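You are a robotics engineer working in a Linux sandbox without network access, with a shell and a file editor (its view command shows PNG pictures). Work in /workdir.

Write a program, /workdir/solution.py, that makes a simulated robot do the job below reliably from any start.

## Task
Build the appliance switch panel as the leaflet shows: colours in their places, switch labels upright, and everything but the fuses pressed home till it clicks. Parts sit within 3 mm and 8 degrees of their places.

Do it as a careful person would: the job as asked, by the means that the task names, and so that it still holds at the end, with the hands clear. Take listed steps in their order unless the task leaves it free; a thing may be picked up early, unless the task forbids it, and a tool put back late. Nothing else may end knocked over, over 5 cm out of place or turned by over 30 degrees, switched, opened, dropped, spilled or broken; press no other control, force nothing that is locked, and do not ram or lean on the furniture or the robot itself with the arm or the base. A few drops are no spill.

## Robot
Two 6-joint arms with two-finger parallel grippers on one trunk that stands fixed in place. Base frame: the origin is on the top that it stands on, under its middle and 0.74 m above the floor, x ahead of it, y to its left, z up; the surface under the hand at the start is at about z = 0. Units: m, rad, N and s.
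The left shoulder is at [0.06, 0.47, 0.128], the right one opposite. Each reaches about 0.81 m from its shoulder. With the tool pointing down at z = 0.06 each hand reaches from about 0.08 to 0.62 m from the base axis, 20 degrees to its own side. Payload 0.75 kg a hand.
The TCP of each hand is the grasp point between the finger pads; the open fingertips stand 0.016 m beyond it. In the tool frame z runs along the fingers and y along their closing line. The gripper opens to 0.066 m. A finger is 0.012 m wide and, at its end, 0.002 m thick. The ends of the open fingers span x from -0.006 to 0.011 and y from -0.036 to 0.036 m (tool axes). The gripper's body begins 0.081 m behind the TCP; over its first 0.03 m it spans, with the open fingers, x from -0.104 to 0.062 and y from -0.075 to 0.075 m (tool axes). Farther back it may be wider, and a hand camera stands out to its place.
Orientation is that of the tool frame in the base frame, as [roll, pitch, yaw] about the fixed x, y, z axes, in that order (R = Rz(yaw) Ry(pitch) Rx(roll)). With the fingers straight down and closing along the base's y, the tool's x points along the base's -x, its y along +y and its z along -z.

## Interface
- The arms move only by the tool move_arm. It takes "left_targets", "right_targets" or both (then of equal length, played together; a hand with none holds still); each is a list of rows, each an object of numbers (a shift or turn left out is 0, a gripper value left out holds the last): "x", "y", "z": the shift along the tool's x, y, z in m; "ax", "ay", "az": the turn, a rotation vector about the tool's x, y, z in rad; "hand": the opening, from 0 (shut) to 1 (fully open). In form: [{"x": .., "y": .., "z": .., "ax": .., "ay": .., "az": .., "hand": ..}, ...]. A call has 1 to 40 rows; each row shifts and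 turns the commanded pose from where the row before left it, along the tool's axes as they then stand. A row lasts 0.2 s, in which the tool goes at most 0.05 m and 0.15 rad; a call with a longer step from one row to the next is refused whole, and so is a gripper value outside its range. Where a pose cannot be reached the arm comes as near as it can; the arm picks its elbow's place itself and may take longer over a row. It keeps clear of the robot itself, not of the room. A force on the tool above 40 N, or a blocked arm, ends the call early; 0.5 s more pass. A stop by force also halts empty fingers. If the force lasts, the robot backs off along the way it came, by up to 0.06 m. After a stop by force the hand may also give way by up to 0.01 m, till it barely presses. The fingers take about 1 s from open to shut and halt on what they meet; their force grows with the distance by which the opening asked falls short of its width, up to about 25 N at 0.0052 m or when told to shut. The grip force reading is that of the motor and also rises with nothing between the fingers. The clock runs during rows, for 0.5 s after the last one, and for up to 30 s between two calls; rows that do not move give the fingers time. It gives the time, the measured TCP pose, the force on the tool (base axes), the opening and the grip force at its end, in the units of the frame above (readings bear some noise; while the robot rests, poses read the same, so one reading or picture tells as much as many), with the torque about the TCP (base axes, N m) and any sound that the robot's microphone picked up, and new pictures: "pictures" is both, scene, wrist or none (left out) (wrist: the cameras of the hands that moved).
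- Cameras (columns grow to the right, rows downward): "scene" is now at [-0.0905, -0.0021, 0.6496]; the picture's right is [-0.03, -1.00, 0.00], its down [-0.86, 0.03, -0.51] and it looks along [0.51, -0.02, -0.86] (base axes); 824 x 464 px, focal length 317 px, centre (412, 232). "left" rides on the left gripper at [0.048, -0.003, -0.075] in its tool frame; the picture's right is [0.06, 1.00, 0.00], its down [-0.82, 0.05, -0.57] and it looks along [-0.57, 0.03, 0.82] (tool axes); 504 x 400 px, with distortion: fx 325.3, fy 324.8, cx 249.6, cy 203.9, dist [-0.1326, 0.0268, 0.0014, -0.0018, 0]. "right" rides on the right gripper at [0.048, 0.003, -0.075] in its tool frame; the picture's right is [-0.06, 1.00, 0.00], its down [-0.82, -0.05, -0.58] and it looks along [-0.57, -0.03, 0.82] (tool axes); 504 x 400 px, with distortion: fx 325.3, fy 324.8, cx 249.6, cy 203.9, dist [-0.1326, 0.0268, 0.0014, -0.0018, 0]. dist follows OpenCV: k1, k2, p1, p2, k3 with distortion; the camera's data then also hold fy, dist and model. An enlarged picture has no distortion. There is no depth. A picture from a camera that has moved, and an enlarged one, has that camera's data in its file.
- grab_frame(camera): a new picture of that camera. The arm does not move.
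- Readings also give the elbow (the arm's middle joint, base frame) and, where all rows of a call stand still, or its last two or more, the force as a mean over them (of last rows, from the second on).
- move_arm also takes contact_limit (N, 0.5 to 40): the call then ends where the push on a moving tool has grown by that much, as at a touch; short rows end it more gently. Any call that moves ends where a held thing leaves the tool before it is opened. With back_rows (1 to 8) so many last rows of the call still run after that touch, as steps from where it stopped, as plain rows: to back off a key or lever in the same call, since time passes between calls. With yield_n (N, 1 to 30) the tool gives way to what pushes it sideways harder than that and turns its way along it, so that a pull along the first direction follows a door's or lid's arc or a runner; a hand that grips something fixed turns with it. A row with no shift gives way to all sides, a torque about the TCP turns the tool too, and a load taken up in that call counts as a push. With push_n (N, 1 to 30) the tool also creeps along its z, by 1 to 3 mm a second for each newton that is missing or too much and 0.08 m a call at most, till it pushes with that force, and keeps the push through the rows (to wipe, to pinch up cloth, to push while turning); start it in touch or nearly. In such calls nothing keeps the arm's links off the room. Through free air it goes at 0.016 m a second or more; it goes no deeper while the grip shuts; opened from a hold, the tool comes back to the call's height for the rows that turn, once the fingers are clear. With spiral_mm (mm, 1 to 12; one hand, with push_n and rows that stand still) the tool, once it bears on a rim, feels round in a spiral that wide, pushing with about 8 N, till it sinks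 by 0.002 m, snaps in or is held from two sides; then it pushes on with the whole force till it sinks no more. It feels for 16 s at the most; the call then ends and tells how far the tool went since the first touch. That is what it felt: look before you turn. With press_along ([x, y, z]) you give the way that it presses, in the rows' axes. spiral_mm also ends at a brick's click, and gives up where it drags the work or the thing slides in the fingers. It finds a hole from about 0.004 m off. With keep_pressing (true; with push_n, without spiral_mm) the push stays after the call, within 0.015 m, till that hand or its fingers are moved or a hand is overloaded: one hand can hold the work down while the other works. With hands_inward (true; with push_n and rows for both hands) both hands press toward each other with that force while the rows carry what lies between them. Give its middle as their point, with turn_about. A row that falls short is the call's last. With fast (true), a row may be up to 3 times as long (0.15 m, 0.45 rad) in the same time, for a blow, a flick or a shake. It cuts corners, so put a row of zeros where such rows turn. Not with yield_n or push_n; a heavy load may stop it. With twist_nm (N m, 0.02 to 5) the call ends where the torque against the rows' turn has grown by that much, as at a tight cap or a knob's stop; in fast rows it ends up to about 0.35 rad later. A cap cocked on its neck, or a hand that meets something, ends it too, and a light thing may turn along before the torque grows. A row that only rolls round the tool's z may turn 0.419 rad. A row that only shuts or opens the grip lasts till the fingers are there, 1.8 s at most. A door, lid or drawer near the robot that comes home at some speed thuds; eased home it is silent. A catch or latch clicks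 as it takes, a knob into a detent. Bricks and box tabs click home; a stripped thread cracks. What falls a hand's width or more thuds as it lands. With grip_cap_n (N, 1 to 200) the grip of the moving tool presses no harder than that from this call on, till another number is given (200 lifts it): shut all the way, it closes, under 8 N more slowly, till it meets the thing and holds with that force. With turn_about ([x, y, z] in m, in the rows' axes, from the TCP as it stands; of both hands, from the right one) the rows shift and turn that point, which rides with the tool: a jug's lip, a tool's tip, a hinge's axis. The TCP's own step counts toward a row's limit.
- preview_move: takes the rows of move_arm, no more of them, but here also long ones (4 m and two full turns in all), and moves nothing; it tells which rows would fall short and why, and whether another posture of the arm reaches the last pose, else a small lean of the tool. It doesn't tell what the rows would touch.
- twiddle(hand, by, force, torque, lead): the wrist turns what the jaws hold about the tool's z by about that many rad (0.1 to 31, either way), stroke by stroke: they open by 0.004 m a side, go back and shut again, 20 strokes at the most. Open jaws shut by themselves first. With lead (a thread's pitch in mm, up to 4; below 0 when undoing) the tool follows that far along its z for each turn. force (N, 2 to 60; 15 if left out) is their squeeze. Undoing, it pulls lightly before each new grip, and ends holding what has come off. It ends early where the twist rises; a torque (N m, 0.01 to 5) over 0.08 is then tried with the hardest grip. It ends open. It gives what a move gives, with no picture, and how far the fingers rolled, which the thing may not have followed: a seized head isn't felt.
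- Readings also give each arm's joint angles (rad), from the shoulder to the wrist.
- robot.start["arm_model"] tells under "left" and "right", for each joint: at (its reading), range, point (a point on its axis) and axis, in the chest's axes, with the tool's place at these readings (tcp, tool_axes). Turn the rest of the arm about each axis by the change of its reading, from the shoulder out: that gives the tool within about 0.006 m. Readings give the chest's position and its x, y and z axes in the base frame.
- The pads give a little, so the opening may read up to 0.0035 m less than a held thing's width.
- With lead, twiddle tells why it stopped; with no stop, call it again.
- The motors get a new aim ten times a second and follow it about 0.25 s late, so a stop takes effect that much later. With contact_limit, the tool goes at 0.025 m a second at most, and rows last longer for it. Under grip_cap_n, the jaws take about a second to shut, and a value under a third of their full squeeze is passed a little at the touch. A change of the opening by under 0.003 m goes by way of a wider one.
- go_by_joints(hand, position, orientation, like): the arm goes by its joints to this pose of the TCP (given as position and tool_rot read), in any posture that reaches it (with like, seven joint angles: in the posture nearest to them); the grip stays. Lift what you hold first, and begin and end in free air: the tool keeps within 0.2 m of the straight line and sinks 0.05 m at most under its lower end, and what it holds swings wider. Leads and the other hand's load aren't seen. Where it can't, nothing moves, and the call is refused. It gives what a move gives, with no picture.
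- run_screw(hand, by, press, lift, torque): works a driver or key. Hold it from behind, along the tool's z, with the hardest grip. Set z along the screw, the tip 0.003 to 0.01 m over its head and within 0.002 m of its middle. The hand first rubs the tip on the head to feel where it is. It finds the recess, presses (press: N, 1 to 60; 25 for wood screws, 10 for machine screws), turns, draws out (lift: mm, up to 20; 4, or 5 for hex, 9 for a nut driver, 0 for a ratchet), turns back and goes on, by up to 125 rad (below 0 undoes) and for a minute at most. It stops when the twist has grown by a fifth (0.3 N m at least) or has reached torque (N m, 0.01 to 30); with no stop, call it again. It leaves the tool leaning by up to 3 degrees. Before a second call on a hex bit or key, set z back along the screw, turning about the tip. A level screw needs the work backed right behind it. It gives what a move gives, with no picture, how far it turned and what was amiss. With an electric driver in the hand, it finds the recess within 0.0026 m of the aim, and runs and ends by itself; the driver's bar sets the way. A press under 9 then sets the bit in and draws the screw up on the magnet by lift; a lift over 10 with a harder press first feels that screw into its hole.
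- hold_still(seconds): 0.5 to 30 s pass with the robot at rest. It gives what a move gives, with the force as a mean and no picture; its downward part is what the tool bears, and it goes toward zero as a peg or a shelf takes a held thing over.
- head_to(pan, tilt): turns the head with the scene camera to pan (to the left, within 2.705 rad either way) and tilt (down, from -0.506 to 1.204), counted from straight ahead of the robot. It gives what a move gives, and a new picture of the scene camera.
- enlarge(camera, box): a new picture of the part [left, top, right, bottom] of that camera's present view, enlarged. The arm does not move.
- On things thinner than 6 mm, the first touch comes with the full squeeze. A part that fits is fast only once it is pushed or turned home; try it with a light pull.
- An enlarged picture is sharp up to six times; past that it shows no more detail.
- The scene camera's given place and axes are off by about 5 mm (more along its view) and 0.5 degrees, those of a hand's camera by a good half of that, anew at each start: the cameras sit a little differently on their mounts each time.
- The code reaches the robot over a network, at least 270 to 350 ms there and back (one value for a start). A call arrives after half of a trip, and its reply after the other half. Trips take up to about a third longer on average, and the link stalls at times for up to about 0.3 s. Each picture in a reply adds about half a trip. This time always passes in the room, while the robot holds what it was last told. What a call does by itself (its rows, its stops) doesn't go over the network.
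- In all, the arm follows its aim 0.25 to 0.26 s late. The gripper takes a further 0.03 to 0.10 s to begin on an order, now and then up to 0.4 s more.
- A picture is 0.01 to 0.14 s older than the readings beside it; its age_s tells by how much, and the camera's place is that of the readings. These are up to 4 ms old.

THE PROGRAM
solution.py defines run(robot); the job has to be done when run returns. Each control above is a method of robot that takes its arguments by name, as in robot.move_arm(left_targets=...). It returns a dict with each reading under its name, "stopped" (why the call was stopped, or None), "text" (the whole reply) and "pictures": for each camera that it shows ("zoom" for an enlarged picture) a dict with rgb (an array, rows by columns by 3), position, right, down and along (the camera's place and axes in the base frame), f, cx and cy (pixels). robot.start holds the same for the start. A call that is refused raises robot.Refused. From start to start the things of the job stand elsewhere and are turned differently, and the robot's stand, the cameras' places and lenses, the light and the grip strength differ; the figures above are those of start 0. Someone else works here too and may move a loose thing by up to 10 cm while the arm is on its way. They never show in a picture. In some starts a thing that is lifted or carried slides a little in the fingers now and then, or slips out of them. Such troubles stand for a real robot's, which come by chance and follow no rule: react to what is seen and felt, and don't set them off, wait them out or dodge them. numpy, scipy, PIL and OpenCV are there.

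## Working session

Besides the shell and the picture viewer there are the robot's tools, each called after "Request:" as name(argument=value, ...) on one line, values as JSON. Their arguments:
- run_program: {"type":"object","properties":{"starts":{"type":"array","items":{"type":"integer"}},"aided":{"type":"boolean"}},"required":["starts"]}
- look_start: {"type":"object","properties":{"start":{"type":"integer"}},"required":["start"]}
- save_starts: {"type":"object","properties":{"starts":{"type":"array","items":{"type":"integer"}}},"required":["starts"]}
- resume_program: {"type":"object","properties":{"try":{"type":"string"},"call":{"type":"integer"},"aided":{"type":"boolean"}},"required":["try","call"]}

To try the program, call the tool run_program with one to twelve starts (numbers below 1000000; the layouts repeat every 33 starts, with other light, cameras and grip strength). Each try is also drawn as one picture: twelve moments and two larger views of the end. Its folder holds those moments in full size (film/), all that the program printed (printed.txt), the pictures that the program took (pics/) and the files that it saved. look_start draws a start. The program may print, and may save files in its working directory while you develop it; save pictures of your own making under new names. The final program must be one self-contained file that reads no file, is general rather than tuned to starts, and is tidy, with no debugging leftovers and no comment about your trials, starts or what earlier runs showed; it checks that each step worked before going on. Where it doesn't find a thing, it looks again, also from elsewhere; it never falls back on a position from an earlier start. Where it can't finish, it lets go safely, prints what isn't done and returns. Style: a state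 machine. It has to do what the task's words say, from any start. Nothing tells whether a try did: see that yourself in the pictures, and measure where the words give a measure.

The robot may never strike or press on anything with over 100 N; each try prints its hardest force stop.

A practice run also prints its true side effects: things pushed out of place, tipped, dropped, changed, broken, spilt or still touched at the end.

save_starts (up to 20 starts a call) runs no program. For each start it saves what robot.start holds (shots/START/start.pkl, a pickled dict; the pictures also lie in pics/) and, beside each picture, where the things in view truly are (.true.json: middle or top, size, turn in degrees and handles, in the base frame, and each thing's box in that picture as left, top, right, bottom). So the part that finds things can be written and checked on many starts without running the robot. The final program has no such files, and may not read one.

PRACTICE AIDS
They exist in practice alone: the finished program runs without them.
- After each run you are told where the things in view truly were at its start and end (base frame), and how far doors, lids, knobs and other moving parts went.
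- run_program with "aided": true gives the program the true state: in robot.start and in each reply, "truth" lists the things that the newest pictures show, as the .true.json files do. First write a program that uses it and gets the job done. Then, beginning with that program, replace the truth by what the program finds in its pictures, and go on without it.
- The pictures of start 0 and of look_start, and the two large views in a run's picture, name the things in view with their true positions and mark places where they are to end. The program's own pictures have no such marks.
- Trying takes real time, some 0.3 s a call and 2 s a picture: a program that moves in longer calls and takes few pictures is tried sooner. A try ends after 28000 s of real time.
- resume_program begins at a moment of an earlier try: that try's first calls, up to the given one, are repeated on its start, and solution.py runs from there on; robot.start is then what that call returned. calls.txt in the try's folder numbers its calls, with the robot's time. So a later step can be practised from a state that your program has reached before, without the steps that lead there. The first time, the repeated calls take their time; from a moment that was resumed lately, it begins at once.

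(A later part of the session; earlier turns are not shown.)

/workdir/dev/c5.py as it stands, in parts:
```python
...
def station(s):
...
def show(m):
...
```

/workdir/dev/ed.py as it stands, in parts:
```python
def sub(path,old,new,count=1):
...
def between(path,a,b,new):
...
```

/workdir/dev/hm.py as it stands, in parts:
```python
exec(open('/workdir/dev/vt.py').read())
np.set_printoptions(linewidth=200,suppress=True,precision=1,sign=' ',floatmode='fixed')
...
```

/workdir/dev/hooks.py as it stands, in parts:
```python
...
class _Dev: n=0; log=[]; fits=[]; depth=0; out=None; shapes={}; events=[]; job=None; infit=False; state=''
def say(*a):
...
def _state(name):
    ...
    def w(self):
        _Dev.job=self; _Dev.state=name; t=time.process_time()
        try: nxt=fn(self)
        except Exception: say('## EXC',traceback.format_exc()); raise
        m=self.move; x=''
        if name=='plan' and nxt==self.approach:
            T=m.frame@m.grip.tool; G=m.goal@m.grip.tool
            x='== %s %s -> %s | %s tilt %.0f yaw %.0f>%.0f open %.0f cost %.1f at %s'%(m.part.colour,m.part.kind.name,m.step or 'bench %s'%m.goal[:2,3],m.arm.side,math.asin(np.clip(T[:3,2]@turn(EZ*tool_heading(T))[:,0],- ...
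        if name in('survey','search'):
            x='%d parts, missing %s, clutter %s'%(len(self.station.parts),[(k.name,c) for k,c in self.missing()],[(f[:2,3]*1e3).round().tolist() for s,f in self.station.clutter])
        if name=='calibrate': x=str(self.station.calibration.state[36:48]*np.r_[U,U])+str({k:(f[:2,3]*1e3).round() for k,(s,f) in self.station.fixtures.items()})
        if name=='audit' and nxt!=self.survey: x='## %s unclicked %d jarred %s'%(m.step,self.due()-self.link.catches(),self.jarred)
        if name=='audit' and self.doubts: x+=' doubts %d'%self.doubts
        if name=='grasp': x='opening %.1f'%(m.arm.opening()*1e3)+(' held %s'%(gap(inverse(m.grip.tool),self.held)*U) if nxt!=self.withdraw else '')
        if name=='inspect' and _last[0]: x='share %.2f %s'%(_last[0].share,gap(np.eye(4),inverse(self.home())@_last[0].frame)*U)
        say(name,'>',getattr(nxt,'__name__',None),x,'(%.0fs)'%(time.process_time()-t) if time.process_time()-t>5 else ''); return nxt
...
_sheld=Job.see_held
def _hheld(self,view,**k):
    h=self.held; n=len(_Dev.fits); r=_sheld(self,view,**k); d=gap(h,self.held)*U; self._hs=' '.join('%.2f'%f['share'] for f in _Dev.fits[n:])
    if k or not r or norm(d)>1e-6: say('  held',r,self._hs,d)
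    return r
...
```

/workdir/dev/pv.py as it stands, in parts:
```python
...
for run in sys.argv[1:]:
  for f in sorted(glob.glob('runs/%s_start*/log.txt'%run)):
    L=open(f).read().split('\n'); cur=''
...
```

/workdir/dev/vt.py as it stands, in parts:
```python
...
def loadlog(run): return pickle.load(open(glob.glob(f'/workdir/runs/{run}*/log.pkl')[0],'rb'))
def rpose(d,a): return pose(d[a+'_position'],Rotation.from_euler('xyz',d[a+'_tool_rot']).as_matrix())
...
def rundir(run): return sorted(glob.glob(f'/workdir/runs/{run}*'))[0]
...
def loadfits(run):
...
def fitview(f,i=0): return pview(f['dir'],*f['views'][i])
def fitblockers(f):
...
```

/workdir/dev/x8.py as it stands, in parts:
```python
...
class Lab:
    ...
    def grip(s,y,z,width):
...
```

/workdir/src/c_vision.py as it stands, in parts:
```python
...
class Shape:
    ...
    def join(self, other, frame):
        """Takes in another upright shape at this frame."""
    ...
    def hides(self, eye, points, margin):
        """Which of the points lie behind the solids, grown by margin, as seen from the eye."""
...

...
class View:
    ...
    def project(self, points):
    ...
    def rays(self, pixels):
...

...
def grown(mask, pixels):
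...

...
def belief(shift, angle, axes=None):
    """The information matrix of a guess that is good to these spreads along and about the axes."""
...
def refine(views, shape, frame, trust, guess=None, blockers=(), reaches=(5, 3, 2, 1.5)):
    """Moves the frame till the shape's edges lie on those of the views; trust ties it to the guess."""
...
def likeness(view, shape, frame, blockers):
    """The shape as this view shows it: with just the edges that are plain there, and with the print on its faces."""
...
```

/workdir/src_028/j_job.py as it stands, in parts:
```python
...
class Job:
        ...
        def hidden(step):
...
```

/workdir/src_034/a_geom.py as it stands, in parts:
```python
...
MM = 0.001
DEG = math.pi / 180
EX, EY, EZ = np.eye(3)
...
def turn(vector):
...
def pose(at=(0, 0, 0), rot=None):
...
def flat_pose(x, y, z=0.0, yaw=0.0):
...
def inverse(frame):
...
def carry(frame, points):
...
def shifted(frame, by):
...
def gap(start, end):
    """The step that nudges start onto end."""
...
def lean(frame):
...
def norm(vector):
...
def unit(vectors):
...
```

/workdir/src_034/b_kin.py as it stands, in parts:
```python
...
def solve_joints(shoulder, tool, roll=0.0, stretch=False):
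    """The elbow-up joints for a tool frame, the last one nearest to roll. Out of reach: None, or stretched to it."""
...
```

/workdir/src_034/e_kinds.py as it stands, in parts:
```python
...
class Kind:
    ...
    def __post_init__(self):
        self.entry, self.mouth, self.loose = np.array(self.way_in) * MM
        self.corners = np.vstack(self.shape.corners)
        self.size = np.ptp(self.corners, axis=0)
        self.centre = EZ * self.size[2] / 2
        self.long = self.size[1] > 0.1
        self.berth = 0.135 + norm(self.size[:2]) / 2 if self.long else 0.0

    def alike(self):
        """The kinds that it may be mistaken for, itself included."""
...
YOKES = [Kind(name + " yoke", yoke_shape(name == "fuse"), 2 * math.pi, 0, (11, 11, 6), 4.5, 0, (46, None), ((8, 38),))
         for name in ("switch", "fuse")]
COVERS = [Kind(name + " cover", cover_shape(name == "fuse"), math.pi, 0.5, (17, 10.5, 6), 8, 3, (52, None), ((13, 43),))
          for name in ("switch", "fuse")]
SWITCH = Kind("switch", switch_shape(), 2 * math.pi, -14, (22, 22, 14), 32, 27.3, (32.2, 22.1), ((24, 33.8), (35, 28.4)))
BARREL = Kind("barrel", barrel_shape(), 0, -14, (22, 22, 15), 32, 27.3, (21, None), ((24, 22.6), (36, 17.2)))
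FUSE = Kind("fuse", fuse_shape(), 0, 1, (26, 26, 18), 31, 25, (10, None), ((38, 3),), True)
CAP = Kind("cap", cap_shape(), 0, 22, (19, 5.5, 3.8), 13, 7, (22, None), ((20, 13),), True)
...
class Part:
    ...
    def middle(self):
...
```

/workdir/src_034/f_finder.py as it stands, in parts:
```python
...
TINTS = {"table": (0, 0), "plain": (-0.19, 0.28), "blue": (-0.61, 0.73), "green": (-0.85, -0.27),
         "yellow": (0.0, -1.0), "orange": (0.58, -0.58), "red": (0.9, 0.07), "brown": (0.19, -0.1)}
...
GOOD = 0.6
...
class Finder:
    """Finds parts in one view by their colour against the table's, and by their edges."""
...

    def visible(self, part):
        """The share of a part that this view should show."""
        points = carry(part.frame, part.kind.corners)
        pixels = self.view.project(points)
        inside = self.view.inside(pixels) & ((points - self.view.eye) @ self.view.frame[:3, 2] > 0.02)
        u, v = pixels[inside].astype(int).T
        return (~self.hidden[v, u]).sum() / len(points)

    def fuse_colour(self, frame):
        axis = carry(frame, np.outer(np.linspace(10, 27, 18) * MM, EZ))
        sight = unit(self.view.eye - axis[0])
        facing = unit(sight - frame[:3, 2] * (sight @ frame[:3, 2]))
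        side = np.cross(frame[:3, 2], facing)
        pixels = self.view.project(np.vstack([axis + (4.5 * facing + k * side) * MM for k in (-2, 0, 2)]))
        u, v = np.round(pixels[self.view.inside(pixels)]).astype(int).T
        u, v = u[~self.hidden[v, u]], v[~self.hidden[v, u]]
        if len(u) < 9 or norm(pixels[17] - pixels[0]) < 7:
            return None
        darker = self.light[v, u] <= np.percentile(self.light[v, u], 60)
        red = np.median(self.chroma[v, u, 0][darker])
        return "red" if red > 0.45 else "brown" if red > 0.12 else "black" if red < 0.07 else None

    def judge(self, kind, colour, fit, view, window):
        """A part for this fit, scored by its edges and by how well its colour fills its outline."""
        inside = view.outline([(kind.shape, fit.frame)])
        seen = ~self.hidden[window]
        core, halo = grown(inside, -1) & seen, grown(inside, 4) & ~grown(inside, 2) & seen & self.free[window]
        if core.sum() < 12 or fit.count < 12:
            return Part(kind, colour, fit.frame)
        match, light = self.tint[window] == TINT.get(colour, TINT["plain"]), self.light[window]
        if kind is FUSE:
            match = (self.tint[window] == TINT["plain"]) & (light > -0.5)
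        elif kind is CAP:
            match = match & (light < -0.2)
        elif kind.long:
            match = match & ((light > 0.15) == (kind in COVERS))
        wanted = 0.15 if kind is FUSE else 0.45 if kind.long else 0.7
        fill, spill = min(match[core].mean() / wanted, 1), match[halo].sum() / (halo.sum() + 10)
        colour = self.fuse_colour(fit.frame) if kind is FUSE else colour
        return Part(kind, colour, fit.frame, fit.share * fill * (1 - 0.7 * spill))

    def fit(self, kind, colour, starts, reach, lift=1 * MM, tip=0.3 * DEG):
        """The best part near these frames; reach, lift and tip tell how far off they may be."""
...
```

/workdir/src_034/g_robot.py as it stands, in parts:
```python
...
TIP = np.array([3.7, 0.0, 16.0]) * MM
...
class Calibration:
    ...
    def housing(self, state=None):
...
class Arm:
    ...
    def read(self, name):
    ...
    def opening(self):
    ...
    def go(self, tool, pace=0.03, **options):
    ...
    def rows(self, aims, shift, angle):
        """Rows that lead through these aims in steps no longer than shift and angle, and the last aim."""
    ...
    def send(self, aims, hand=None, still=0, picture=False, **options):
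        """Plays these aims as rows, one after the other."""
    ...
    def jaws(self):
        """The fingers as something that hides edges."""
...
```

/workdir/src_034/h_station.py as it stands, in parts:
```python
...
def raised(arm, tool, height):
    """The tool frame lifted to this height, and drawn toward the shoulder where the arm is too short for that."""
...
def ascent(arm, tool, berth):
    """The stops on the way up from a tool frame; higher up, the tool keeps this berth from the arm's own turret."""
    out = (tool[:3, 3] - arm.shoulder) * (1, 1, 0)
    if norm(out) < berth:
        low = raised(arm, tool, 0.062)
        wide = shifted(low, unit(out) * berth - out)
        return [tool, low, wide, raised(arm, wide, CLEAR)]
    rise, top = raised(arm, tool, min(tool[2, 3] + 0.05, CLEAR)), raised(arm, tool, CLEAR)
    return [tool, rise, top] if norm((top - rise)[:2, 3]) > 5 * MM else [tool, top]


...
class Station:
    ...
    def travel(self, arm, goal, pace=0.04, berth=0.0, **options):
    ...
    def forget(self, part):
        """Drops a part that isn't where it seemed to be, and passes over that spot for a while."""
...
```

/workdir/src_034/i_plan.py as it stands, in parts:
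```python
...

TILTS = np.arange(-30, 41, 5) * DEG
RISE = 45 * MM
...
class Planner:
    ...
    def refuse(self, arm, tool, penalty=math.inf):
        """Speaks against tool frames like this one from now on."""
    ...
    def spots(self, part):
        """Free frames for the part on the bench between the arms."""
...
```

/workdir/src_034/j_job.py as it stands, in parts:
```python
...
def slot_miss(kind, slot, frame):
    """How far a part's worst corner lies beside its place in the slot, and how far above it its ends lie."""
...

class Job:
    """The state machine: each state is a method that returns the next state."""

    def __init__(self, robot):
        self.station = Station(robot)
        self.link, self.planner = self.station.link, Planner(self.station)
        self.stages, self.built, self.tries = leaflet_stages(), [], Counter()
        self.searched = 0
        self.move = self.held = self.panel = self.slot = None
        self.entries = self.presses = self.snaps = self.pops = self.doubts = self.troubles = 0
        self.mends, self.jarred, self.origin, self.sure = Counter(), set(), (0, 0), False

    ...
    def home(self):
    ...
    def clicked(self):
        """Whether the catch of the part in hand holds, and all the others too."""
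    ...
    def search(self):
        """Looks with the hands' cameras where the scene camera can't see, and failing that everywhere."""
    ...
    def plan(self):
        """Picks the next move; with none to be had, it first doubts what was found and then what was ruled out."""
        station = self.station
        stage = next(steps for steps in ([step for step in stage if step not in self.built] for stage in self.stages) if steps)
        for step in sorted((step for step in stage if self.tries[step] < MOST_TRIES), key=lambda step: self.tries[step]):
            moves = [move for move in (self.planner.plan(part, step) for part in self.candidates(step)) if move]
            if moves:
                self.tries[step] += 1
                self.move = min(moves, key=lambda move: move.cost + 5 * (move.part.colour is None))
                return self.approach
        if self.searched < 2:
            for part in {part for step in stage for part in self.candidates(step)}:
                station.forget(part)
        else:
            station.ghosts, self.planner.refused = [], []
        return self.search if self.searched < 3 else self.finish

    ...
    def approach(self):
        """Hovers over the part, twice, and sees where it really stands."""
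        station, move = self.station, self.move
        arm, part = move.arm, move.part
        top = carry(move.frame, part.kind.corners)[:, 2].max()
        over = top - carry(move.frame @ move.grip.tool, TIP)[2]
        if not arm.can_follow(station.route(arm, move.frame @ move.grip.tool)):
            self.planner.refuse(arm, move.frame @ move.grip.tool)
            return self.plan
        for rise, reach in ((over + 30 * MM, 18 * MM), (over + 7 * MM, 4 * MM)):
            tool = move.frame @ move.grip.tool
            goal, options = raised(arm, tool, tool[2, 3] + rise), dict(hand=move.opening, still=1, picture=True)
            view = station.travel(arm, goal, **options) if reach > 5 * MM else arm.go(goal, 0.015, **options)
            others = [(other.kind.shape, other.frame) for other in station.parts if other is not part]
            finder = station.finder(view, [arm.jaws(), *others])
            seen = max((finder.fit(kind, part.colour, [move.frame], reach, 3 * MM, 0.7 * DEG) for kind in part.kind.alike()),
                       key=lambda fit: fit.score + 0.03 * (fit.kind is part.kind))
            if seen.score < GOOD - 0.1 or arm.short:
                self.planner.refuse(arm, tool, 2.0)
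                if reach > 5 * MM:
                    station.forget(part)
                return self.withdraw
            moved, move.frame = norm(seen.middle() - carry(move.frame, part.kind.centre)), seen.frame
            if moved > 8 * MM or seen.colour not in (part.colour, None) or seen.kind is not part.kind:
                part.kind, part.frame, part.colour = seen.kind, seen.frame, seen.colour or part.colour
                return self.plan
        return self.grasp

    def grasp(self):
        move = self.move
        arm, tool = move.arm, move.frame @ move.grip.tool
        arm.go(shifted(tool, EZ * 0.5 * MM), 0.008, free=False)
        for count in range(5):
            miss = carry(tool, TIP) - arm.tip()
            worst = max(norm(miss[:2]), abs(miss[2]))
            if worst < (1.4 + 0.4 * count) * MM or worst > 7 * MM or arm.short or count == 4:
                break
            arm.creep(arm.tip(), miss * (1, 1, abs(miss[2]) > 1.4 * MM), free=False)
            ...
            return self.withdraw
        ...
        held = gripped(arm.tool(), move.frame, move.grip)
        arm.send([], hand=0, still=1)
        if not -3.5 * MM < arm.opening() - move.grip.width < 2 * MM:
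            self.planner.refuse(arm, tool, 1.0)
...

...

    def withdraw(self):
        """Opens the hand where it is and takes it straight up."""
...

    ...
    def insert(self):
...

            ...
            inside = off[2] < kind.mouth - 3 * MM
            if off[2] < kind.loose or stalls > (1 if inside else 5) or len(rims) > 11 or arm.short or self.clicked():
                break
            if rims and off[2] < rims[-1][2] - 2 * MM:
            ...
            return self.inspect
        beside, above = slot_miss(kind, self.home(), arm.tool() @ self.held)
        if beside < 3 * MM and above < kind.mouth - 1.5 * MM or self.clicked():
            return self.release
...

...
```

```bash
cd /workdir && cat > dev/aj.py <<'E'
exec(open('/workdir/dev/vt.py').read())
import re
np.set_printoptions(linewidth=200,suppress=True,precision=2,sign=' ',floatmode='fixed')
KINDS=YOKES+COVERS+[SWITCH,BARREL,FUSE,CAP]
for run in sys.argv[1:]:
    F=loadfits(run); log=open(rundir(run)+'/log.txt').read()
    ns=set()
    for m in re.finditer(r'\[(\d+)\] plan > approach.*?\n((?:.*\n)*?)\[(\d+)\] approach >',log): ns|=set(range(int(m[1])+1,int(m[3])+1))
    for f in F:
        if f['fn']=='fit' and f['n'] in ns:
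            kind=next(k for k in KINDS if k.shape.rows.shape==f['shape'].rows.shape and np.allclose(k.shape.rows,f['shape'].rows))
            v=fitview(f); fit=refine([v],kind.shape,f['frame'],belief(.1*MM,.1*DEG),None,fitblockers(f),(1.5,))
            print(run[-2:],f['n'],kind.name.replace(' ','_'),'%.2f %.2f'%(f['share'],fit.share),fit.count)
E
(python3 dev/aj.py 034_start{66,69,70,71,72,73} > /tmp/aj1 & python3 dev/aj.py 034_start{76,77,79,81,82,84} >/tmp/aj2; wait); cat /tmp/aj1 /tmp/aj2 > /tmp/aj; awk '$4<0.62 && $3!~/yoke|cover/' /tmp/aj | tr '\n' ';'; echo; for k in fuse cap switch barrel; do echo $k $(awk -v k=$k '$3==k && $4>=0.5 {print $5}' /tmp/aj | sort -n | head -6); done; awk '$3~/yoke|cover/ {print $3,$4,$5}' /tmp/aj | sort -k2 -n | awk 'NR%12==1' | tr '\n' ';'
python3 - <<'E'
exec(open('/workdir/dev/vt.py').read())
for run,n in (('034_start66',538),('034_start84',1417),('034_start84',497)):
    f=[f for f in loadfits(run) if f['n']==n][0]; v=fitview(f); fd=Finder(v,[],[b[:2] for b in fitblockers(f)])
    for z in (38,20):
        u,w=v.project(carry(f['frame'],EZ*z*MM))[0].astype(int); print(run,z,v.rgb[w,u],fd.chroma[w,u],fd.light[w,u],list(TINTS)[fd.tint[w,u]])
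E
```

```text
66 538 fuse 0.00 0.79 213;71 193 switch 0.00 0.11 579;71 226 switch 0.58 0.70 593;71 227 switch 0.60 0.73 591;73 109 switch 0.52 0.79 595;73 110 switch 0.53 0.77 589;73 154 switch 0.00 0.12 575;73 682 fuse 0.02 0.44 209;73 799 fuse 0.09 0.45 209;73 916 fuse 0.10 0.49 209;76 598 fuse 0.00 0.00 0;77 231 switch 0.60 0.76 596;79 111 switch 0.45 0.77 594;81 112 switch 0.00 0.10 527;81 123 switch 0.56 0.73 592;81 124 switch 0.55 0.70 592;84 607 fuse 0.00 0.75 212;84 688 fuse 0.00 0.77 212;84 769 fuse 0.00 0.77 211;84 850 fuse 0.07 0.73 210;84 931 fuse 0.00 0.78 211;84 1012 fuse 0.03 0.78 211;84 1093 fuse 0.00 0.75 211;84 1174 fuse 0.00 0.76 211;84 1255 fuse 0.00 0.75 212;84 1336 fuse 0.00 0.77 212;84 1417 fuse 0.00 0.75 212;84 1498 fuse 0.00 0.77 211;
fuse 0.62 0.63 0.69 0.71 0.71 0.72
cap 0.79 0.81 0.82 0.83 0.83 0.83
switch 0.65 0.66 0.68 0.68 0.68 0.69
barrel 0.67 0.68 0.70 0.70 0.70 0.71
switch_cover 0.34 0.35;switch_yoke 0.46 0.45;switch_cover 0.48 0.48;switch_yoke 0.49 0.49;switch_yoke 0.50 0.50;fuse_yoke 0.58 0.58;fuse_yoke 0.60 0.60;fuse_cover 0.63 0.63;switch_cover 0.72 0.93;fuse_yoke 0.86 0.86;fuse_cover 0.89 0.89;switch_yoke 0.89 0.89;fuse_yoke 0.91 0.90;fuse_yoke 0.92 0.92;fuse_yoke 0.94 0.94;switch_cover 0.96 0.98;034_start66 38 [127 121 107] [-0.143  0.193] 0.09785652 plain
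034_start66 20 [78 50 28] [ 0.217 -0.201] -0.7130871 brown
034_start84 38 [120 120 112] [-0.164  0.178] 0.20924234 plain
034_start84 20 [72 47 27] [ 0.171 -0.169] -0.52835083 brown
034_start84 38 [150 150 142] [-0.178  0.221] 0.26082325 plain
034_start84 20 [78 51 32] [ 0.201 -0.14 ] -0.74264336 brown
```

```bash
cd /workdir && python3 - <<'E'
import pickle,numpy as np,glob
np.set_printoptions(linewidth=200,suppress=True,precision=1,sign=' ',floatmode='fixed')
R=[x for f in sorted(glob.glob('/tmp/hm_034*.pkl')) for x in pickle.load(open(f,'rb'))]
seen=set()
for x in R:
    if max(x['s'])>x['s'][0]+.1 and (x['run'],x['n0']) not in seen:
        seen.add((x['run'],x['n0'])); print(x['run'][-2:],x['kind'].ljust(12),x['n0'],x['n'],' '.join('%.2f'%s for s in x['s']),x['d'][[0,2,4]])
E
grep -E "cover ->" runs/034*/log.txt | cut -c10-190; grep -E "^\[43[0-9]\]" runs/034_start73/log.txt | cut -c1-170;  sed -n '/^def jaw_shape/,$p' src/d_parts.py; cat src/b_kin.py; grep -n "def lean" -A4 src/a_geom.py
```

```text
69 switch cover 452 454 0.21 0.45 0.84 [ -0.9  -0.2 -10.1]
69 fuse         596 614 0.81 0.95 [-0.2  0.7  0.7]
71 switch       208 210 0.23 0.88 [ 0.1  4.9 -0.3]
72 fuse         639 653 0.79 0.93 [-0.0 -0.1 -0.2]
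72 cap          920 937 0.79 0.91 [ 0.2  0.2  2.1]
73 barrel       358 368 0.68 0.88 [-0.1 -0.2 -2.6]
73 switch cover 436 438 0.19 0.26 0.72 [ -1.2   0.1 -12.7]
76 switch cover 555 556 0.16 0.29 0.74 [ -0.6  -0.4 -19.7]
77 fuse         586 595 0.77 0.91 [ 0.1 -0.2  0.1]
81 switch       130 131 0.29 0.85 [ 0.7  3.5 -1.5]
81 switch       171 173 0.38 0.83 [ 0.9  3.3  0.8]
81 switch       209 211 0.35 0.55 0.86 [ 0.6  3.7 -2.0]
82 barrel       329 338 0.67 0.84 [-0.1  0.3  4.4]
82 fuse         547 549 0.42 0.94 [ 0.2  1.5 -0.1]
84 switch       122 124 0.33 0.87 [ 0.3  2.7 -0.3]
84 fuse cover   463 465 0.26 0.39 0.87 [ -2.2   5.1 -12.1]
start66/log.txt:[400] plan > approach == white switch cover -> white switch cover | right tilt 10 yaw 76>90 open 66 cost 0.2 at [ 551. -238.    1.] elb 1.21 1.26 
start66/log.txt:[440] plan > approach == white fuse cover -> white fuse cover | right tilt 20 yaw 102>90 open 66 cost 0.7 at [ 315. -304.   -1.] elb 2.32 1.20 
start69/log.txt:[445] plan > approach == white switch cover -> white switch cover | right tilt 0 yaw -8>90 open 66 cost 0.3 at [ 223. -381.   -2.] elb 2.63 1.56 
start69/log.txt:[487] plan > approach == white fuse cover -> white fuse cover | right tilt 5 yaw 92>90 open 66 cost 0.2 at [ 369. -332.   -1.] elb 2.13 1.40 
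start70/log.txt:[418] plan > approach == white switch cover -> white switch cover | right tilt -0 yaw 139>90 open 66 cost 0.3 at [  78. -275.    2.] elb 2.59 1.56 
start70/log.txt:[462] plan > approach == white fuse cover -> white fuse cover | right tilt 5 yaw 72>90 open 66 cost 0.2 at [ 494. -439.    1.] elb 1.71 1.49 
start72/log.txt:[520] plan > approach == white switch cover -> white switch cover | right tilt 0 yaw 112>90 open 66 cost 0.3 at [ 142. -302.    2.] elb 2.63 1.69 
start72/log.txt:[562] plan > approach == white fuse cover -> white fuse cover | right tilt 5 yaw 83>90 open 66 cost 0.2 at [ 287. -393.   -1.] elb 2.49 1.57 
start73/log.txt:[428] plan > approach == white switch cover -> white switch cover | right tilt 5 yaw 59>90 open 66 cost 0.7 at [  89. -307.    1.] elb 2.74 1.16 
start73/log.txt:[462] plan > approach == white fuse cover -> white fuse cover | right tilt 15 yaw 93>90 open 66 cost 0.5 at [139. -47.   1.] elb 1.94 1.11 
start76/log.txt:[495] plan > approach == white switch cover -> white switch cover | right tilt -10 yaw 136>90 open 66 cost 0.7 at [  54. -320.   -0.] elb 2.66 1.73 
start76/log.txt:[496] plan > approach == white fuse cover -> white fuse cover | right tilt 0 yaw -88>90 open 66 cost 0.4 at [ 332. -553.   -3.] elb 2.32 1.68 
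start76/log.txt:[546] plan > approach == white switch cover -> white switch cover | right tilt 25 yaw -44>90 open 66 cost 1.4 at [  54. -320.   -0.] elb 2.55 2.18 
start76/log.txt:[547] plan > approach == white switch cover -> white switch cover | right tilt -30 yaw 136>90 open 66 cost 2.3 at [  54. -320.   -0.] elb 2.49 1.46 
start77/log.txt:[481] plan > approach == white switch cover -> white switch cover | right tilt 5 yaw 22>91 open 66 cost 0.2 at [  43. -184.    0.] elb 2.31 1.84 
start77/log.txt:[538] plan > approach == white fuse cover -> white fuse cover | right tilt 5 yaw 88>91 open 66 cost 0.2 at [ 483. -337.   -2.] elb 1.68 1.69 
start79/log.txt:[429] plan > approach == white switch cover -> white switch cover | right tilt 15 yaw 173>91 open 66 cost 0.9 at [ 131. -319.   -1.] elb 2.63 1.59 
start79/log.txt:[445] plan > approach == white fuse cover -> white fuse cover | right tilt 5 yaw 31>91 open 66 cost 0.1 at [ 332. -490.    2.] elb 2.40 1.24 
start79/log.txt:[488] plan > approach == white switch cover -> white switch cover | right tilt -4 yaw -7>91 open 66 cost 1.2 at [ 130. -319.   -1.] elb 2.67 1.20 
start79/log.txt:[489] plan > approach == white switch cover -> white switch cover | right tilt 34 yaw 173>91 open 66 cost 2.1 at [ 130. -319.   -1.] elb 2.52 1.92 
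start82/log.txt:[456] plan > approach == white switch cover -> white switch cover | right tilt 5 yaw 143>90 open 66 cost 0.3 at [ 177. -297.    1.] elb 2.56 1.64 
start82/log.txt:[497] plan > approach == white fuse cover -> white fuse cover | right tilt 5 yaw -24>90 open 66 cost 0.4 at [ 347. -574.   -3.] elb 2.30 1.41 
start82/log.txt:[499] plan > approach == white fuse cover -> white fuse cover | right tilt 5 yaw -24>90 open 66 cost 0.1 at [ 341. -568.    1.] elb 2.32 1.41 
start84/log.txt:[418] plan > approach == white switch cover -> white switch cover | right tilt 10 yaw 55>90 open 66 cost 0.2 at [ 111. -210.    2.] elb 2.47 1.25 
start84/log.txt:[456] plan > approach == white fuse cover -> white fuse cover | right tilt -15 yaw 21>-90 open 66 cost 1.3 at [ 222. -392.    1.] elb 2.48 1.12 
[430]   fit switch cover white 0.96 [ 0.1  0.6 -0.6  0.2 -0.3  0.1]
[430]   fit fuse cover white 0.63 [ 0.3  0.9 -0.6  0.1 -0.   0. ]
[431]   fit switch cover white 0.72 [-0.3 -0.2  0.3  0.1 -0.  -0. ]
[431]   fit fuse cover white 0.48 [-0.1  0.   0.2  0.1  0.1 -0. ]
[431] approach > grasp  
[433]   creep [-2.4  2.4 -0. ]  > [-3.9  1.8 -1.8] F [-1.  0.  2.]
[436]   held True 0.82 0.82 [-0.3  0.1 -0.2  0.5 -2.8  0.4]
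[436] grasp > bring opening 51.5 held [-1.5  0.1 -1.3  0.5 -3.1  0.4] 
[438]   held True 0.15 0.31 0.86 [ -2.7  -0.1   0.3  -0.4 -12.9  -0.1]
[438]   rel 0.15 0.31 0.86 | 0.79 [ 6.6  4.6 40.8 13.7  0.3 -0.5] F [1. 1. 1.]
[438] bring > align  
[439]   rel 0.82 0.82 | 0.78 [ 0.2 -1.5 29.6  0.2  0.1  0.3] F [ -5. -10.  -2.]
[439] align > insert  
def jaw_shape(opening):
    """What the fingers and their carriages hide, in the tool's frame; opening in m."""
    shape, half = Shape(1.0), opening / MM / 2
    sections = (((8.7, -1.2), (-0.1, 1.5), 16), ((23.3, -28.6), (7.4, 36.4), -60))
    for sign in (1, -1):
        shape.solid([(x, sign * (half + y), z) for xs, ys, z in sections for x in xs for y in ys])
        shape.box((44, 80), -70, -37, at=(-1, sign * (half + 45)))
    return shape


def hand_points(opening):
    """Points on the outside of the hand in the tool's frame: those of the fingers, then those of the body."""
    fingers = []
    for z in (16, 10, 3, -5, -14, -24, -36, -50, -64):
        back, front = np.interp(-z, (-16, 16, 50), (-4, -14, -26)), np.interp(-z, (-16, 16, 50), (10, 16, 24))
        outer = np.interp(-z, (-16, 7, 30), (2, 12.5, 20))
        fingers += [(x, sign * (opening / MM / 2 + y), z) for sign in (1, -1) for y in (0, outer)
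                    for x in np.linspace(back, front, 4)]
    body = list(product((-25, 25), np.linspace(-75, 75, 7), (-81, -111)))
    body += product((38, 62), (-12, 12), (-66, -88))
    body += product((-104, -80, -55), (-24, 24), (-100, -150))
    body += product((-32, 32), (-36, 36), (-135, -170, -200, -235))
    return np.array(fingers) * MM, np.array(body) * MM
# ---------------------------------------------------------------- arm geometry

UPPER, CRANK, FORE, HAND = 0.300, 0.060, 0.300, 0.200
DOWN = np.diag([-1.0, 1.0, -1.0])


def tool_rot(yaw, tilt=0.0):
    """Fingers down with the camera looking toward yaw; tilt swings the fingertips that way."""
    return turn(EZ * yaw) @ turn(-EY * tilt) @ DOWN


def links(shoulder, joints):
    """The tool's frame, and a point and the axis of each of the six joints."""
    frame, points, axes = pose(shoulder), [], []
    steps = ((0, 0, 0), (0, 0, 0), (CRANK, 0, UPPER), (0, 0, FORE), (0, 0, 0), (0, 0, 0))
    for step, axis, angle in zip(steps, (EZ, EY, EY, EZ, EY, EZ), joints):
        frame = frame @ pose(step, turn(axis * angle))
        points.append(frame[:3, 3])
        axes.append(frame[:3, :3] @ axis)
    return frame @ pose(EZ * HAND), np.array(points), np.array(axes)


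def jacobian(shoulder, joints, point=None):
    tool, points, axes = links(shoulder, joints)
    point = tool[:3, 3] if point is None else point
    return np.vstack([np.cross(axes, point - points).T, axes.T])


def solve_joints(shoulder, tool, roll=0.0, stretch=False):
    """The elbow-up joints for a tool frame, the last one nearest to roll. Out of reach: None, or stretched to it."""
    wrist = tool[:3, 3] - HAND * tool[:3, 2] - shoulder
    upper, span = math.hypot(UPPER, CRANK), norm(wrist)
    if not stretch and not 0.02 < span < upper + FORE:
        return None
    span = min(max(span, 0.02), upper + FORE - 1e-6)
    waist = math.atan2(wrist[1], wrist[0])
    slope = math.atan2(math.hypot(*wrist[:2]), wrist[2])
    lift = slope - math.acos((upper ** 2 + span ** 2 - FORE ** 2) / (2 * upper * span)) - math.atan2(CRANK, UPPER)
    fore = slope + math.acos((FORE ** 2 + span ** 2 - upper ** 2) / (2 * FORE * span))
    rest = (turn(EZ * waist) @ turn(EY * fore)).T @ tool[:3, :3]
    last = math.atan2(rest[2, 1], -rest[2, 0])
    return np.array([waist, lift, fore - lift, math.atan2(rest[1, 2], rest[0, 2]),
                     math.acos(np.clip(rest[2, 2], -1, 1)), roll + wrap(last - roll)])


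65:def lean(frame):
66-    return math.acos(np.clip(frame[2, 2], -1, 1))
67-
68-
69-def wrap(angle):
```

```bash
cd /workdir && python3 - <<'E'
exec(open('/workdir/dev/vt.py').read())
import cv2,glob
np.set_printoptions(linewidth=200,suppress=True,precision=0,sign=' ')
ims=[]
for run,n in (('034_start69',445),('034_start73',428),('034_start76',495),('034_start84',456)):
    f=sorted(glob.glob(f'runs/{run}/p*_bench.jpg')); f=[x for x in f if int(x.split('/p')[-1][:4])<=n][-1]; im=cv2.imread(f); h,w=im.shape[:2]
    ims.append(cv2.resize(im[h//3:,w*6//10:],None,fx=.55,fy=.55,interpolation=cv2.INTER_AREA))
H=max(i.shape[0] for i in ims); cv2.imwrite('dev/m.png',np.hstack([np.pad(i,((0,H-i.shape[0]),(0,0),(0,0))) for i in ims])); print([i.shape for i in ims])
for run,ns in (('034_start69',(452,453,454)),('034_start73',(436,437,438))):
    L={d['n']:d for d in loadlog(run)}; A=rpose(L[ns[0]],'right')
    for n in ns[1:]:
        d=L[n]; out=[]
        for r in d['kw'].get('right_targets',[]):
            A=A@pose([r.get(k,0) for k in 'xyz'],turn(np.array([r.get(k,0) for k in('ax','ay','az')]))); o=A[:3,3]-(.06,-.47,0); q=solve_joints(np.array([.06,-.47,.128]),A)
            out.append('%.0f/%.0f/%.0f/%.0f'%(norm(o[:2])*1e3,math.atan2(o[1],o[0])/DEG,o[2]*1e3,q[1]/DEG))
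        print(run,n,d['time']-L[n-1]['time'],len(out),' '.join(out))
E
grep -n "def block_shape" -A10 src/d_parts.py
```

```text
[(340, 541, 3), (340, 541, 3), (340, 541, 3), (340, 541, 3)]
034_start69 453 9.299999999999955 40 189/27/48/-21 189/27/58/-22 187/27/56/-21 195/27/56/-20 211/27/55/-16 217/27/55/-15 219/27/67/-17 219/27/79/-19 219/27/98/-21 218/27/121/-23 218/27/140/-24 218/27/151/-25 219/26/149/-24 224/27/149/-23 227/27/149/-22 232/28/148/-21 238/29/148/-20 246/30/148/-18 255/31/147/-16 266/33/147/-14 278/34/147/-12 293/36/146/-9 309/39/146/-6 325/41/145/-2 342/43/145/1 359/45/145/4 375/47/145/7 390/49/145/10 403/51/145/12 414/52/145/14 423/53/145/16 431/54/145/18 437/55/145/19 441/56/145/20 445/56/145/20 450/57/145/21 446/57/135/21 445/57/118/22 445/57/102/22 445/57/95/23
034_start69 454 1.1000000000001364 1 445/57/95/23
034_start73 437 9.299999999999955 40 167/80/54/-31 165/79/58/-31 174/79/58/-29 193/79/57/-25 212/79/57/-21 217/79/57/-19 219/79/67/-21 219/79/79/-23 219/79/98/-25 219/79/120/-27 219/79/139/-28 219/79/150/-29 220/79/150/-28 225/79/150/-27 229/79/150/-26 234/79/150/-25 241/78/150/-24 249/78/149/-22 259/77/149/-20 271/77/149/-18 285/76/149/-15 299/75/149/-12 317/74/148/-8 336/73/148/-5 356/72/148/-1 376/71/148/3 397/70/148/7 416/69/148/10 435/68/149/14 453/67/149/17 469/66/149/21 483/65/149/24 495/64/150/26 505/64/150/29 513/63/150/31 519/63/150/32 524/63/150/34 528/62/151/35 533/62/151/36 530/62/154/35
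034_start73 438 1.5 4 531/62/137/35 530/62/108/36 530/62/101/36 530/62/101/36
117:def block_shape(size, low, high):
118-    shape = Shape(1e3)
119-    shape.tier(size, low, high, None, None)
120-    return shape
121-
122-
123-def finger_shape(opening):
124-    """The outline of the fingertips in the tool's frame; opening in m."""
125-    shape = Shape(0.8)
126-    for sign in (1, -1):
127-        front, back, outer, flank, heel = (np.array([x, sign * (opening / MM / 2 + y), z]) for x, y, z in (
```

View /workdir/dev/m.png

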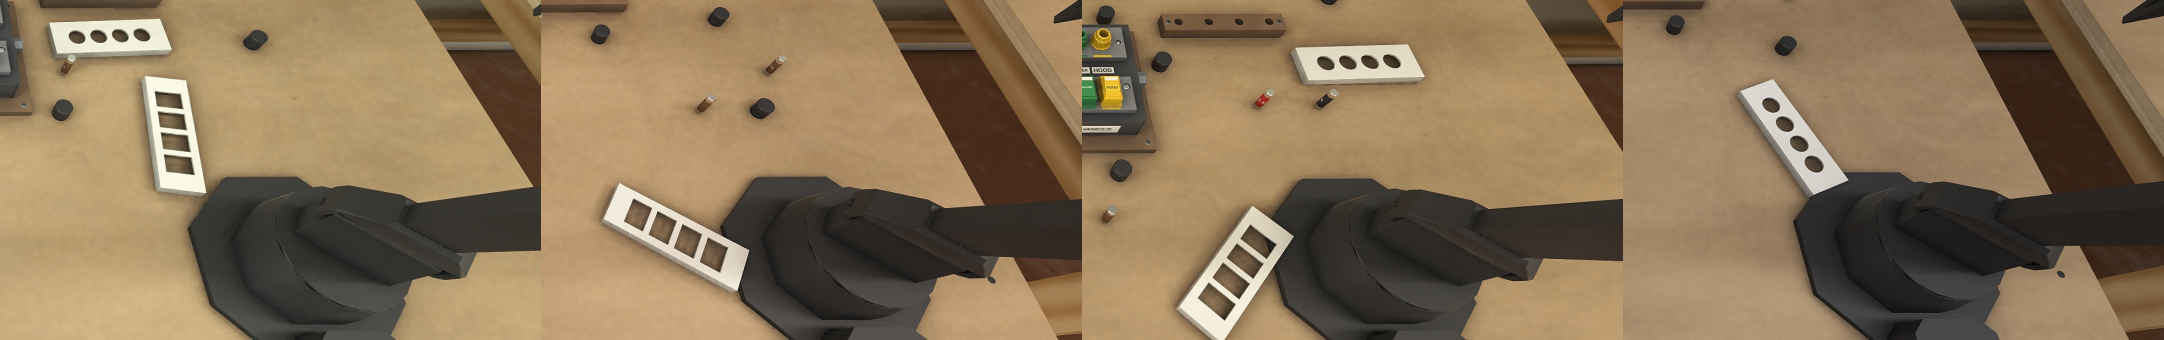

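```bash
cd /workdir && python3 - <<'E'
exec(open('/workdir/dev/ed.py').read())
I='/workdir/src/i_plan.py'
# finder: depth-aware hiding
sub(F,'''    def visible(self, part):
        """The share of a part that this view should show."""
        points = carry(part.frame, part.kind.corners)
        pixels = self.view.project(points)
        inside = self.view.inside(pixels) & ((points - self.view.eye) @ self.view.frame[:3, 2] > 0.02)
        u, v = pixels[inside].astype(int).T
        return (~self.hidden[v, u]).sum() / len(points)
''','''    def shows(self, pixels, point):
        """Which of these pixels look as far as the point without meeting anything known."""
        eye, shown = self.view.eye, ~self.hidden[pixels[:, 1], pixels[:, 0]]
        if not shown.all():
            ends = eye + self.view.rays(pixels[~shown]) * norm(point - eye)
            shown[~shown] = ~np.any([shape.hides(carry(inverse(frame), eye), carry(inverse(frame), ends), margin)
                                     for shape, frame, margin in self.blockers], axis=0)
        return shown

    def visible(self, part):
        """The share of a part that this view should show."""
        points = carry(part.frame, part.kind.corners)
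        pixels = self.view.project(points)
        inside = self.view.inside(pixels) & ((points - self.view.eye) @ self.view.frame[:3, 2] > 0.02)
        return self.shows(pixels[inside].astype(int), part.middle()).sum() / len(points)
''')
sub(F,'''        u, v = np.round(pixels[self.view.inside(pixels)]).astype(int).T
        u, v = u[~self.hidden[v, u]], v[~self.hidden[v, u]]
''','''        spots = np.round(pixels[self.view.inside(pixels)]).astype(int)
        u, v = spots[self.shows(spots, axis[9])].T
''')
sub(F,'''        seen = ~self.hidden[window]
        core, halo = grown(inside, -1) & seen, grown(inside, 4) & ~grown(inside, 2) & seen & self.free[window]
''','''        core, halo = grown(inside, -1), grown(inside, 4) & ~grown(inside, 2) & self.free[window]
        core[core] = self.shows(np.argwhere(core)[:, ::-1] + (window[1].start, window[0].start), carry(fit.frame, kind.centre))
''')
sub(I,'np.arange(-30, 41, 5) * DEG','np.arange(-30, 56, 5) * DEG')
sub(K,'0.135 + norm','0.175 + norm')
sub(S,'''        wide = shifted(low, unit(out) * berth - out)''','''        wide = raised(arm, shifted(low, unit(out) * berth - out), 0.09)''')
# job
sub(J,'''            station.ghosts, self.planner.refused = [], []
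''','''            station.ghosts = []
''')
sub(J,'''it first doubts what was found and then what was ruled out''','''it first doubts what was found and then what was passed over''')
between(J,'''        for rise, reach in ((over + 30 * MM, 18 * MM), (over + 7 * MM, 4 * MM)):''','''        return self.grasp
''','''        for first, rise, reach in ((True, over + 30 * MM, 18 * MM), (False, over + 7 * MM, 4 * MM)):
            tool = move.frame @ move.grip.tool
            goal = raised(arm, shifted(tool, -tool[:3, 2] * (1, 1, 0) * 0.03 * first), tool[2, 3] + rise)
            options = dict(hand=move.opening, still=1, picture=True)
            view = station.travel(arm, goal, **options) if first else arm.go(goal, 0.015, **options)
            seen = self.recognise(view, reach)
            if seen.score < GOOD - 0.25 or arm.short:
                self.planner.refuse(arm, tool, 2.0)
                if first:
                    station.forget(part)
                return self.withdraw
            moved, move.frame = gap(move.frame, seen.frame), seen.frame
            other = seen.colour not in (part.colour, None) or seen.kind is not part.kind
            if norm(moved[:3]) > 8 * MM or norm(moved[3:]) > 20 * DEG and part.kind.period or other:
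                part.kind, part.frame, part.colour = seen.kind, seen.frame, seen.colour or part.colour
                return self.plan
''')
sub(J,'''    def grasp(self):
''','''    def recognise(self, view, reach):
        """What the hand sees in the place of its part; that may be one of a like kind, or lie the other way round."""
        move, part = self.move, self.move.part
        others = [(other.kind.shape, other.frame) for other in self.station.parts if other is not part]
        finder = self.station.finder(view, [move.arm.jaws(), *others])
        ways = product(part.kind.alike(), (0, math.pi) if part.kind.period > math.pi else (0,))
        fits = [(finder.fit(kind, part.colour, [move.frame @ flat_pose(0, 0, 0, yaw)], reach, 3 * MM, 0.7 * DEG),
                 0.03 * (kind is part.kind and not yaw)) for kind, yaw in ways]
        return max(fits, key=lambda fit: fit[0].score + fit[1])[0]

    def grasp(self):
''')
between(J,'''        arm.send([], hand=0, still=1)
        if not -3.5 * MM''','''    def withdraw(self):''','''        view = arm.send([], hand=0, still=1, picture=True)
        if not -3.5 * MM < arm.opening() - move.grip.width < 2 * MM:
            self.planner.refuse(arm, tool, 1.0)
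            return self.withdraw
        self.learn_held(view, held)
        arm.go(raised(arm, arm.tool(), tool[2, 3] + 25 * MM), 0.01)
        self.entries = 0
        return self.withdraw if arm.opening() < 4 * MM else self.bring if move.step else self.set_down

    def learn_held(self, view, held):
        """Sees how the part sits in the shut fingers, and keeps its likeness to tell later whether it has slid."""
        arm, shape = self.move.arm, self.move.part.kind.shape
        tool, blockers = arm.tool(), [(*arm.jaws(), 0.8 * MM)]
        fit = refine([view], shape, tool @ held, belief(0.8 * MM, np.array([0.7, 1, 1]) * DEG, tool[:3, :3]), None, blockers)
        wide = search([view], shape, tool @ held, grip_play(tool, 2, 3), 10, blockers)
        fit = wide if wide.share > fit.share + 0.1 else fit
        self.held = inverse(tool) @ fit.frame if fit.share > 0.5 else held
        self.likeness = likeness(view, shape, tool @ self.held, blockers)

    def see_held(self, view):
        """Tells whether the part is still in the fingers; its pose there changes only where the view clearly asks for it."""
        arm = self.move.arm
        if arm.opening() < 4 * MM:
            return False
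        tool = arm.tool()
        guess = tool @ self.held
        blockers = [(*arm.jaws(), 0.8 * MM), (self.station.panel, self.station.housing(), -0.5 * MM)]
        best = refine([view], self.likeness, guess, belief(0.2 * MM, 0.2 * DEG), None, blockers, (2, 1.5))
        pivots = [tool @ pose(TIP * 0.8, turn(EY * angle * DEG)) @ pose(-TIP * 0.8) @ self.held for angle in range(-30, 31, 5)]
        for enough, play, swing, reach, starts, depths in ((0.88, 2, 3, 10, None, (0,)),
                                                           (0.7, 8, 20, 40, pivots, (-4 * MM, 0, 4 * MM, 8 * MM))):
            if best.share < enough:
                fit = search([view], self.likeness, guess, grip_play(tool, play, swing), reach, blockers,
                             depths=depths, starts=starts, keep=len(depths))
                if fit.share > max(best.share + 0.07, 0.5):
                    best, self.held = fit, inverse(tool) @ fit.frame
        self.sure = best.share > 0.5
        return True

''')
sub(J,'''class Job:
''','''def grip_play(tool, shift, swing):
    """The belief in a held part that may have slid by so many mm between the pads and swung by so many degrees."""
    return belief(np.array([shift, 1, shift]) * MM, np.array([1, swing, 1.5]) * DEG, tool[:3, :3])


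class Job:
''')
sub(J,'self.move = self.held = self.panel','self.move = self.held = self.likeness = self.panel')
sub(J,'''            if off[2] < kind.loose or stalls > (1 if inside else 5) or len(rims) > 11 or arm.short or self.clicked():
''','''            stuck = stalls > (1 if inside else 5) or len(rims) > 11 or inside and norm(off[:2]) > 5 * MM
            if off[2] < kind.loose or stuck or arm.short or self.clicked():
''')
sub(J,'''        beside, above = slot_miss(kind, self.home(), arm.tool() @ self.held)
        if beside < 3 * MM and above < kind.mouth - 1.5 * MM or self.clicked():''','''        frame = arm.tool() @ self.held
        beside, above = slot_miss(kind, self.home(), frame)
        if beside < 3 * MM and above < kind.mouth - 1.5 * MM and lean(frame) < 10 * DEG or self.clicked():''')
sub(H,'''def _hheld(self,view,**k):
    h=self.held; n=len(_Dev.fits); r=_sheld(self,view,**k);''','''_lh=Job.learn_held
def _hlh(self,view,held):
    n=len(_Dev.fits); _lh(self,view,held); say('  learn',' '.join('%.2f'%f['share'] for f in _Dev.fits[n:]),gap(held,self.held)*U,len(self.likeness.rows))
Job.learn_held=_hlh
def _hheld(self,view,**k):
    h=self.held; n=len(_Dev.fits); r=_sheld(self,view,**k);''')
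E
cat dev/ed.py; sed -n '/def approach/,/def withdraw/p' src/j_job.py | head -50; cat dev/fr.py | cut -c1-220; cat dev/mock.py | head -30 | cut -c1-200
```

```text
def sub(path,old,new,count=1):
    s=open(path).read(); assert old in s,(path,old[:60]); open(path,'w').write(s.replace(old,new,count))
def between(path,a,b,new):
    s=open(path).read(); i=s.index(a); j=s.index(b,i); open(path,'w').write(s[:i]+new+s[j:])
C,D,K,F,G,S,P,J,H=['/workdir/'+p for p in ('src/c_vision.py','src/d_parts.py','src/e_kinds.py','src/f_finder.py','src/g_robot.py','src/h_station.py','src/i_plan.py','src/j_job.py','dev/hooks.py')]
    def approach(self):
        """Hovers over the part, twice, and sees where it really stands."""
        station, move = self.station, self.move
        arm, part = move.arm, move.part
        top = carry(move.frame, part.kind.corners)[:, 2].max()
        over = top - carry(move.frame @ move.grip.tool, TIP)[2]
        if not arm.can_follow(station.route(arm, move.frame @ move.grip.tool)):
            self.planner.refuse(arm, move.frame @ move.grip.tool)
            return self.plan
        for first, rise, reach in ((True, over + 30 * MM, 18 * MM), (False, over + 7 * MM, 4 * MM)):
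            tool = move.frame @ move.grip.tool
            goal = raised(arm, shifted(tool, -tool[:3, 2] * (1, 1, 0) * 0.03 * first), tool[2, 3] + rise)
            options = dict(hand=move.opening, still=1, picture=True)
            view = station.travel(arm, goal, **options) if first else arm.go(goal, 0.015, **options)
            seen = self.recognise(view, reach)
            if seen.score < GOOD - 0.25 or arm.short:
                self.planner.refuse(arm, tool, 2.0)
                if first:
                    station.forget(part)
                return self.withdraw
            moved, move.frame = gap(move.frame, seen.frame), seen.frame
            other = seen.colour not in (part.colour, None) or seen.kind is not part.kind
            if norm(moved[:3]) > 8 * MM or norm(moved[3:]) > 20 * DEG and part.kind.period or other:
                part.kind, part.frame, part.colour = seen.kind, seen.frame, seen.colour or part.colour
                return self.plan
        return self.grasp

    def recognise(self, view, reach):
        """What the hand sees in the place of its part; that may be one of a like kind, or lie the other way round."""
        move, part = self.move, self.move.part
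        others = [(other.kind.shape, other.frame) for other in self.station.parts if other is not part]
        finder = self.station.finder(view, [move.arm.jaws(), *others])
        ways = product(part.kind.alike(), (0, math.pi) if part.kind.period > math.pi else (0,))
        fits = [(finder.fit(kind, part.colour, [move.frame @ flat_pose(0, 0, 0, yaw)], reach, 3 * MM, 0.7 * DEG),
                 0.03 * (kind is part.kind and not yaw)) for kind, yaw in ways]
        return max(fits, key=lambda fit: fit[0].score + fit[1])[0]

    def grasp(self):
        move = self.move
        arm, tool = move.arm, move.frame @ move.grip.tool
        arm.go(shifted(tool, EZ * 0.5 * MM), 0.008, free=False)
        for count in range(5):
            miss = carry(tool, TIP) - arm.tip()
            worst = max(norm(miss[:2]), abs(miss[2]))
            if worst < (1.4 + 0.4 * count) * MM or worst > 7 * MM or arm.short or count == 4:
                break
            arm.creep(arm.tip(), miss * (1, 1, abs(miss[2]) > 1.4 * MM), free=False)
        if worst > 3.2 * MM or arm.short:
            self.planner.refuse(arm, tool, 3.0)
            return self.withdraw
exec(open('/workdir/dev/vt.py').read())
import time,multiprocessing as mp
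cv2.setNumThreads(1)
class FakeArm:
    def __init__(s,sy,q): s.shoulder=np.array([.06,.47*sy,.128]); s.q=q
    def joints(s): return s.q
    foot=Arm.foot; limbs=Arm.limbs
def setup(run,k=0):
    e=pickle.load(open(f'/workdir/runs/{run}/events.pkl','rb'))[k]; name,meta,frame=e['view']
    v=View(dict(meta,rgb=np.array(Image.open(f'/workdir/runs/{run}/p{name}.jpg'))),frame)
    S=Station.__new__(Station); S.calibration=Calibration(); S.calibration.state=e['cal']; S.arms=[FakeArm(1,e['joints'][0]),FakeArm(-1,e['joints'][1])]
    shapes={'leaflet':leaflet_shape,'fuse rack':fuse_rack_shape,'yoke rack':yoke_rack_shape}
    S.fixtures={k:(shapes[k](),f) for k,f in e['fixtures'].items()}; steps=sum(leaflet_stages(),[]); built=[s for s in steps if str(s) in e['built']]
    S.panel=panel_shape(built); S.parts=[]; S.clutter=[]
    return S,v,Counter((s.kind,s.colour) for s in steps if s not in built)
def one(run):
    S,v,wanted=setup(run); t=time.process_time(); F=S.finder(v,S.arms[0].limbs()+S.arms[1].limbs()); parts=F.find([],wanted); have=Counter((p.kind,p.colour) for p in parts)
    H=S.housing()[:2,3]
    return '%s H%s %.0fs miss %s extra %s weak %s left %s'%(run,(H*1e3).round().astype(int),time.process_time()-t,[c+' '+k.name for (k,c) in (wanted-have).elements()],[str(c)+' '+k.name for (k,c) in (have-wanted).element
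      ['%s %s %.2f %s'%(p.colour,p.kind.name,p.score,(p.middle()[:2]*1e3).round().astype(int)) for p in parts if p.score<.7],
      ['%d%s%s'%(a,n[0],(v.on_level(px.mean(0),.02)[0][:2]*1e3).round().astype(int)) for a,n,px in F.blobs() if a<12000][:5] if wanted-have else '')
if __name__=='__main__' and sys.argv[0].endswith('fr.py'):
    runs=[p.split('/')[3] for a in sys.argv[1:] for p in sorted(glob.glob(f'/workdir/runs/{a}*/events.pkl'))]
    for r in mp.Pool().imap(one,runs): print(r)
# kinematic stand-in for the robot, to catch slips in code paths offline
import os,sys,pickle,copy
os.chdir('/tmp'); exec(open('/workdir/solution.py').read())
class Mock:
    class Refused(Exception): pass
    def __init__(s,k):
        s.start=pickle.load(open(f'/workdir/shots/{k}/start.pkl','rb')); s.r=dict(s.start); s.n=0; s.say=[]
        s.T={a:pose(s.r[a+'_position'],Rotation.from_euler('xyz',s.r[a+'_tool_rot']).as_matrix()) for a in SIDES}
    def reply(s,pics=()):
        r=dict(s.r,text='',stopped=None,pictures={c:dict(s.start['pictures'][c if c!='zoom' else 'scene']) for c in pics}); s.n+=1
        if s.say: r['heard']=s.say.pop(0)
        for a,T in s.T.items(): r[a+'_position']=T[:3,3].tolist(); r[a+'_tool_rot']=Rotation.from_matrix(T[:3,:3]).as_euler('xyz').tolist()
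        return r
    def move_arm(s,left_targets=None,right_targets=None,pictures='none',**k):
        m=[]
        for a,rows in (('left',left_targets),('right',right_targets)):
            for w in rows or ():
                s.T[a]=s.T[a]@pose([w.get(c,0) for c in 'xyz'],turn([w.get('a'+c,0) for c in 'xyz']))
                if 'hand' in w: s.r[a+'_grip_width']=max(w['hand']*.066,s.width)
            if rows: m.append(a)
        return s.reply(m if pictures=='wrist' else ())
    width=0.0
    def go_by_joints(s,hand,position,orientation,like): s.T[hand]=pose(position,Rotation.from_euler('xyz',orientation).as_matrix()); return s.reply()
    def hold_still(s,**k): return s.reply()
    def preview_move(s,**k): return dict(text='')
    def grab_frame(s,camera): return s.reply([camera])
    def enlarge(s,camera,box): return s.reply(['zoom'])
    def head_to(s,**k): return s.reply(['scene'])
if __name__=='__main__':
    for upto in (2,6,10,12,20):
```

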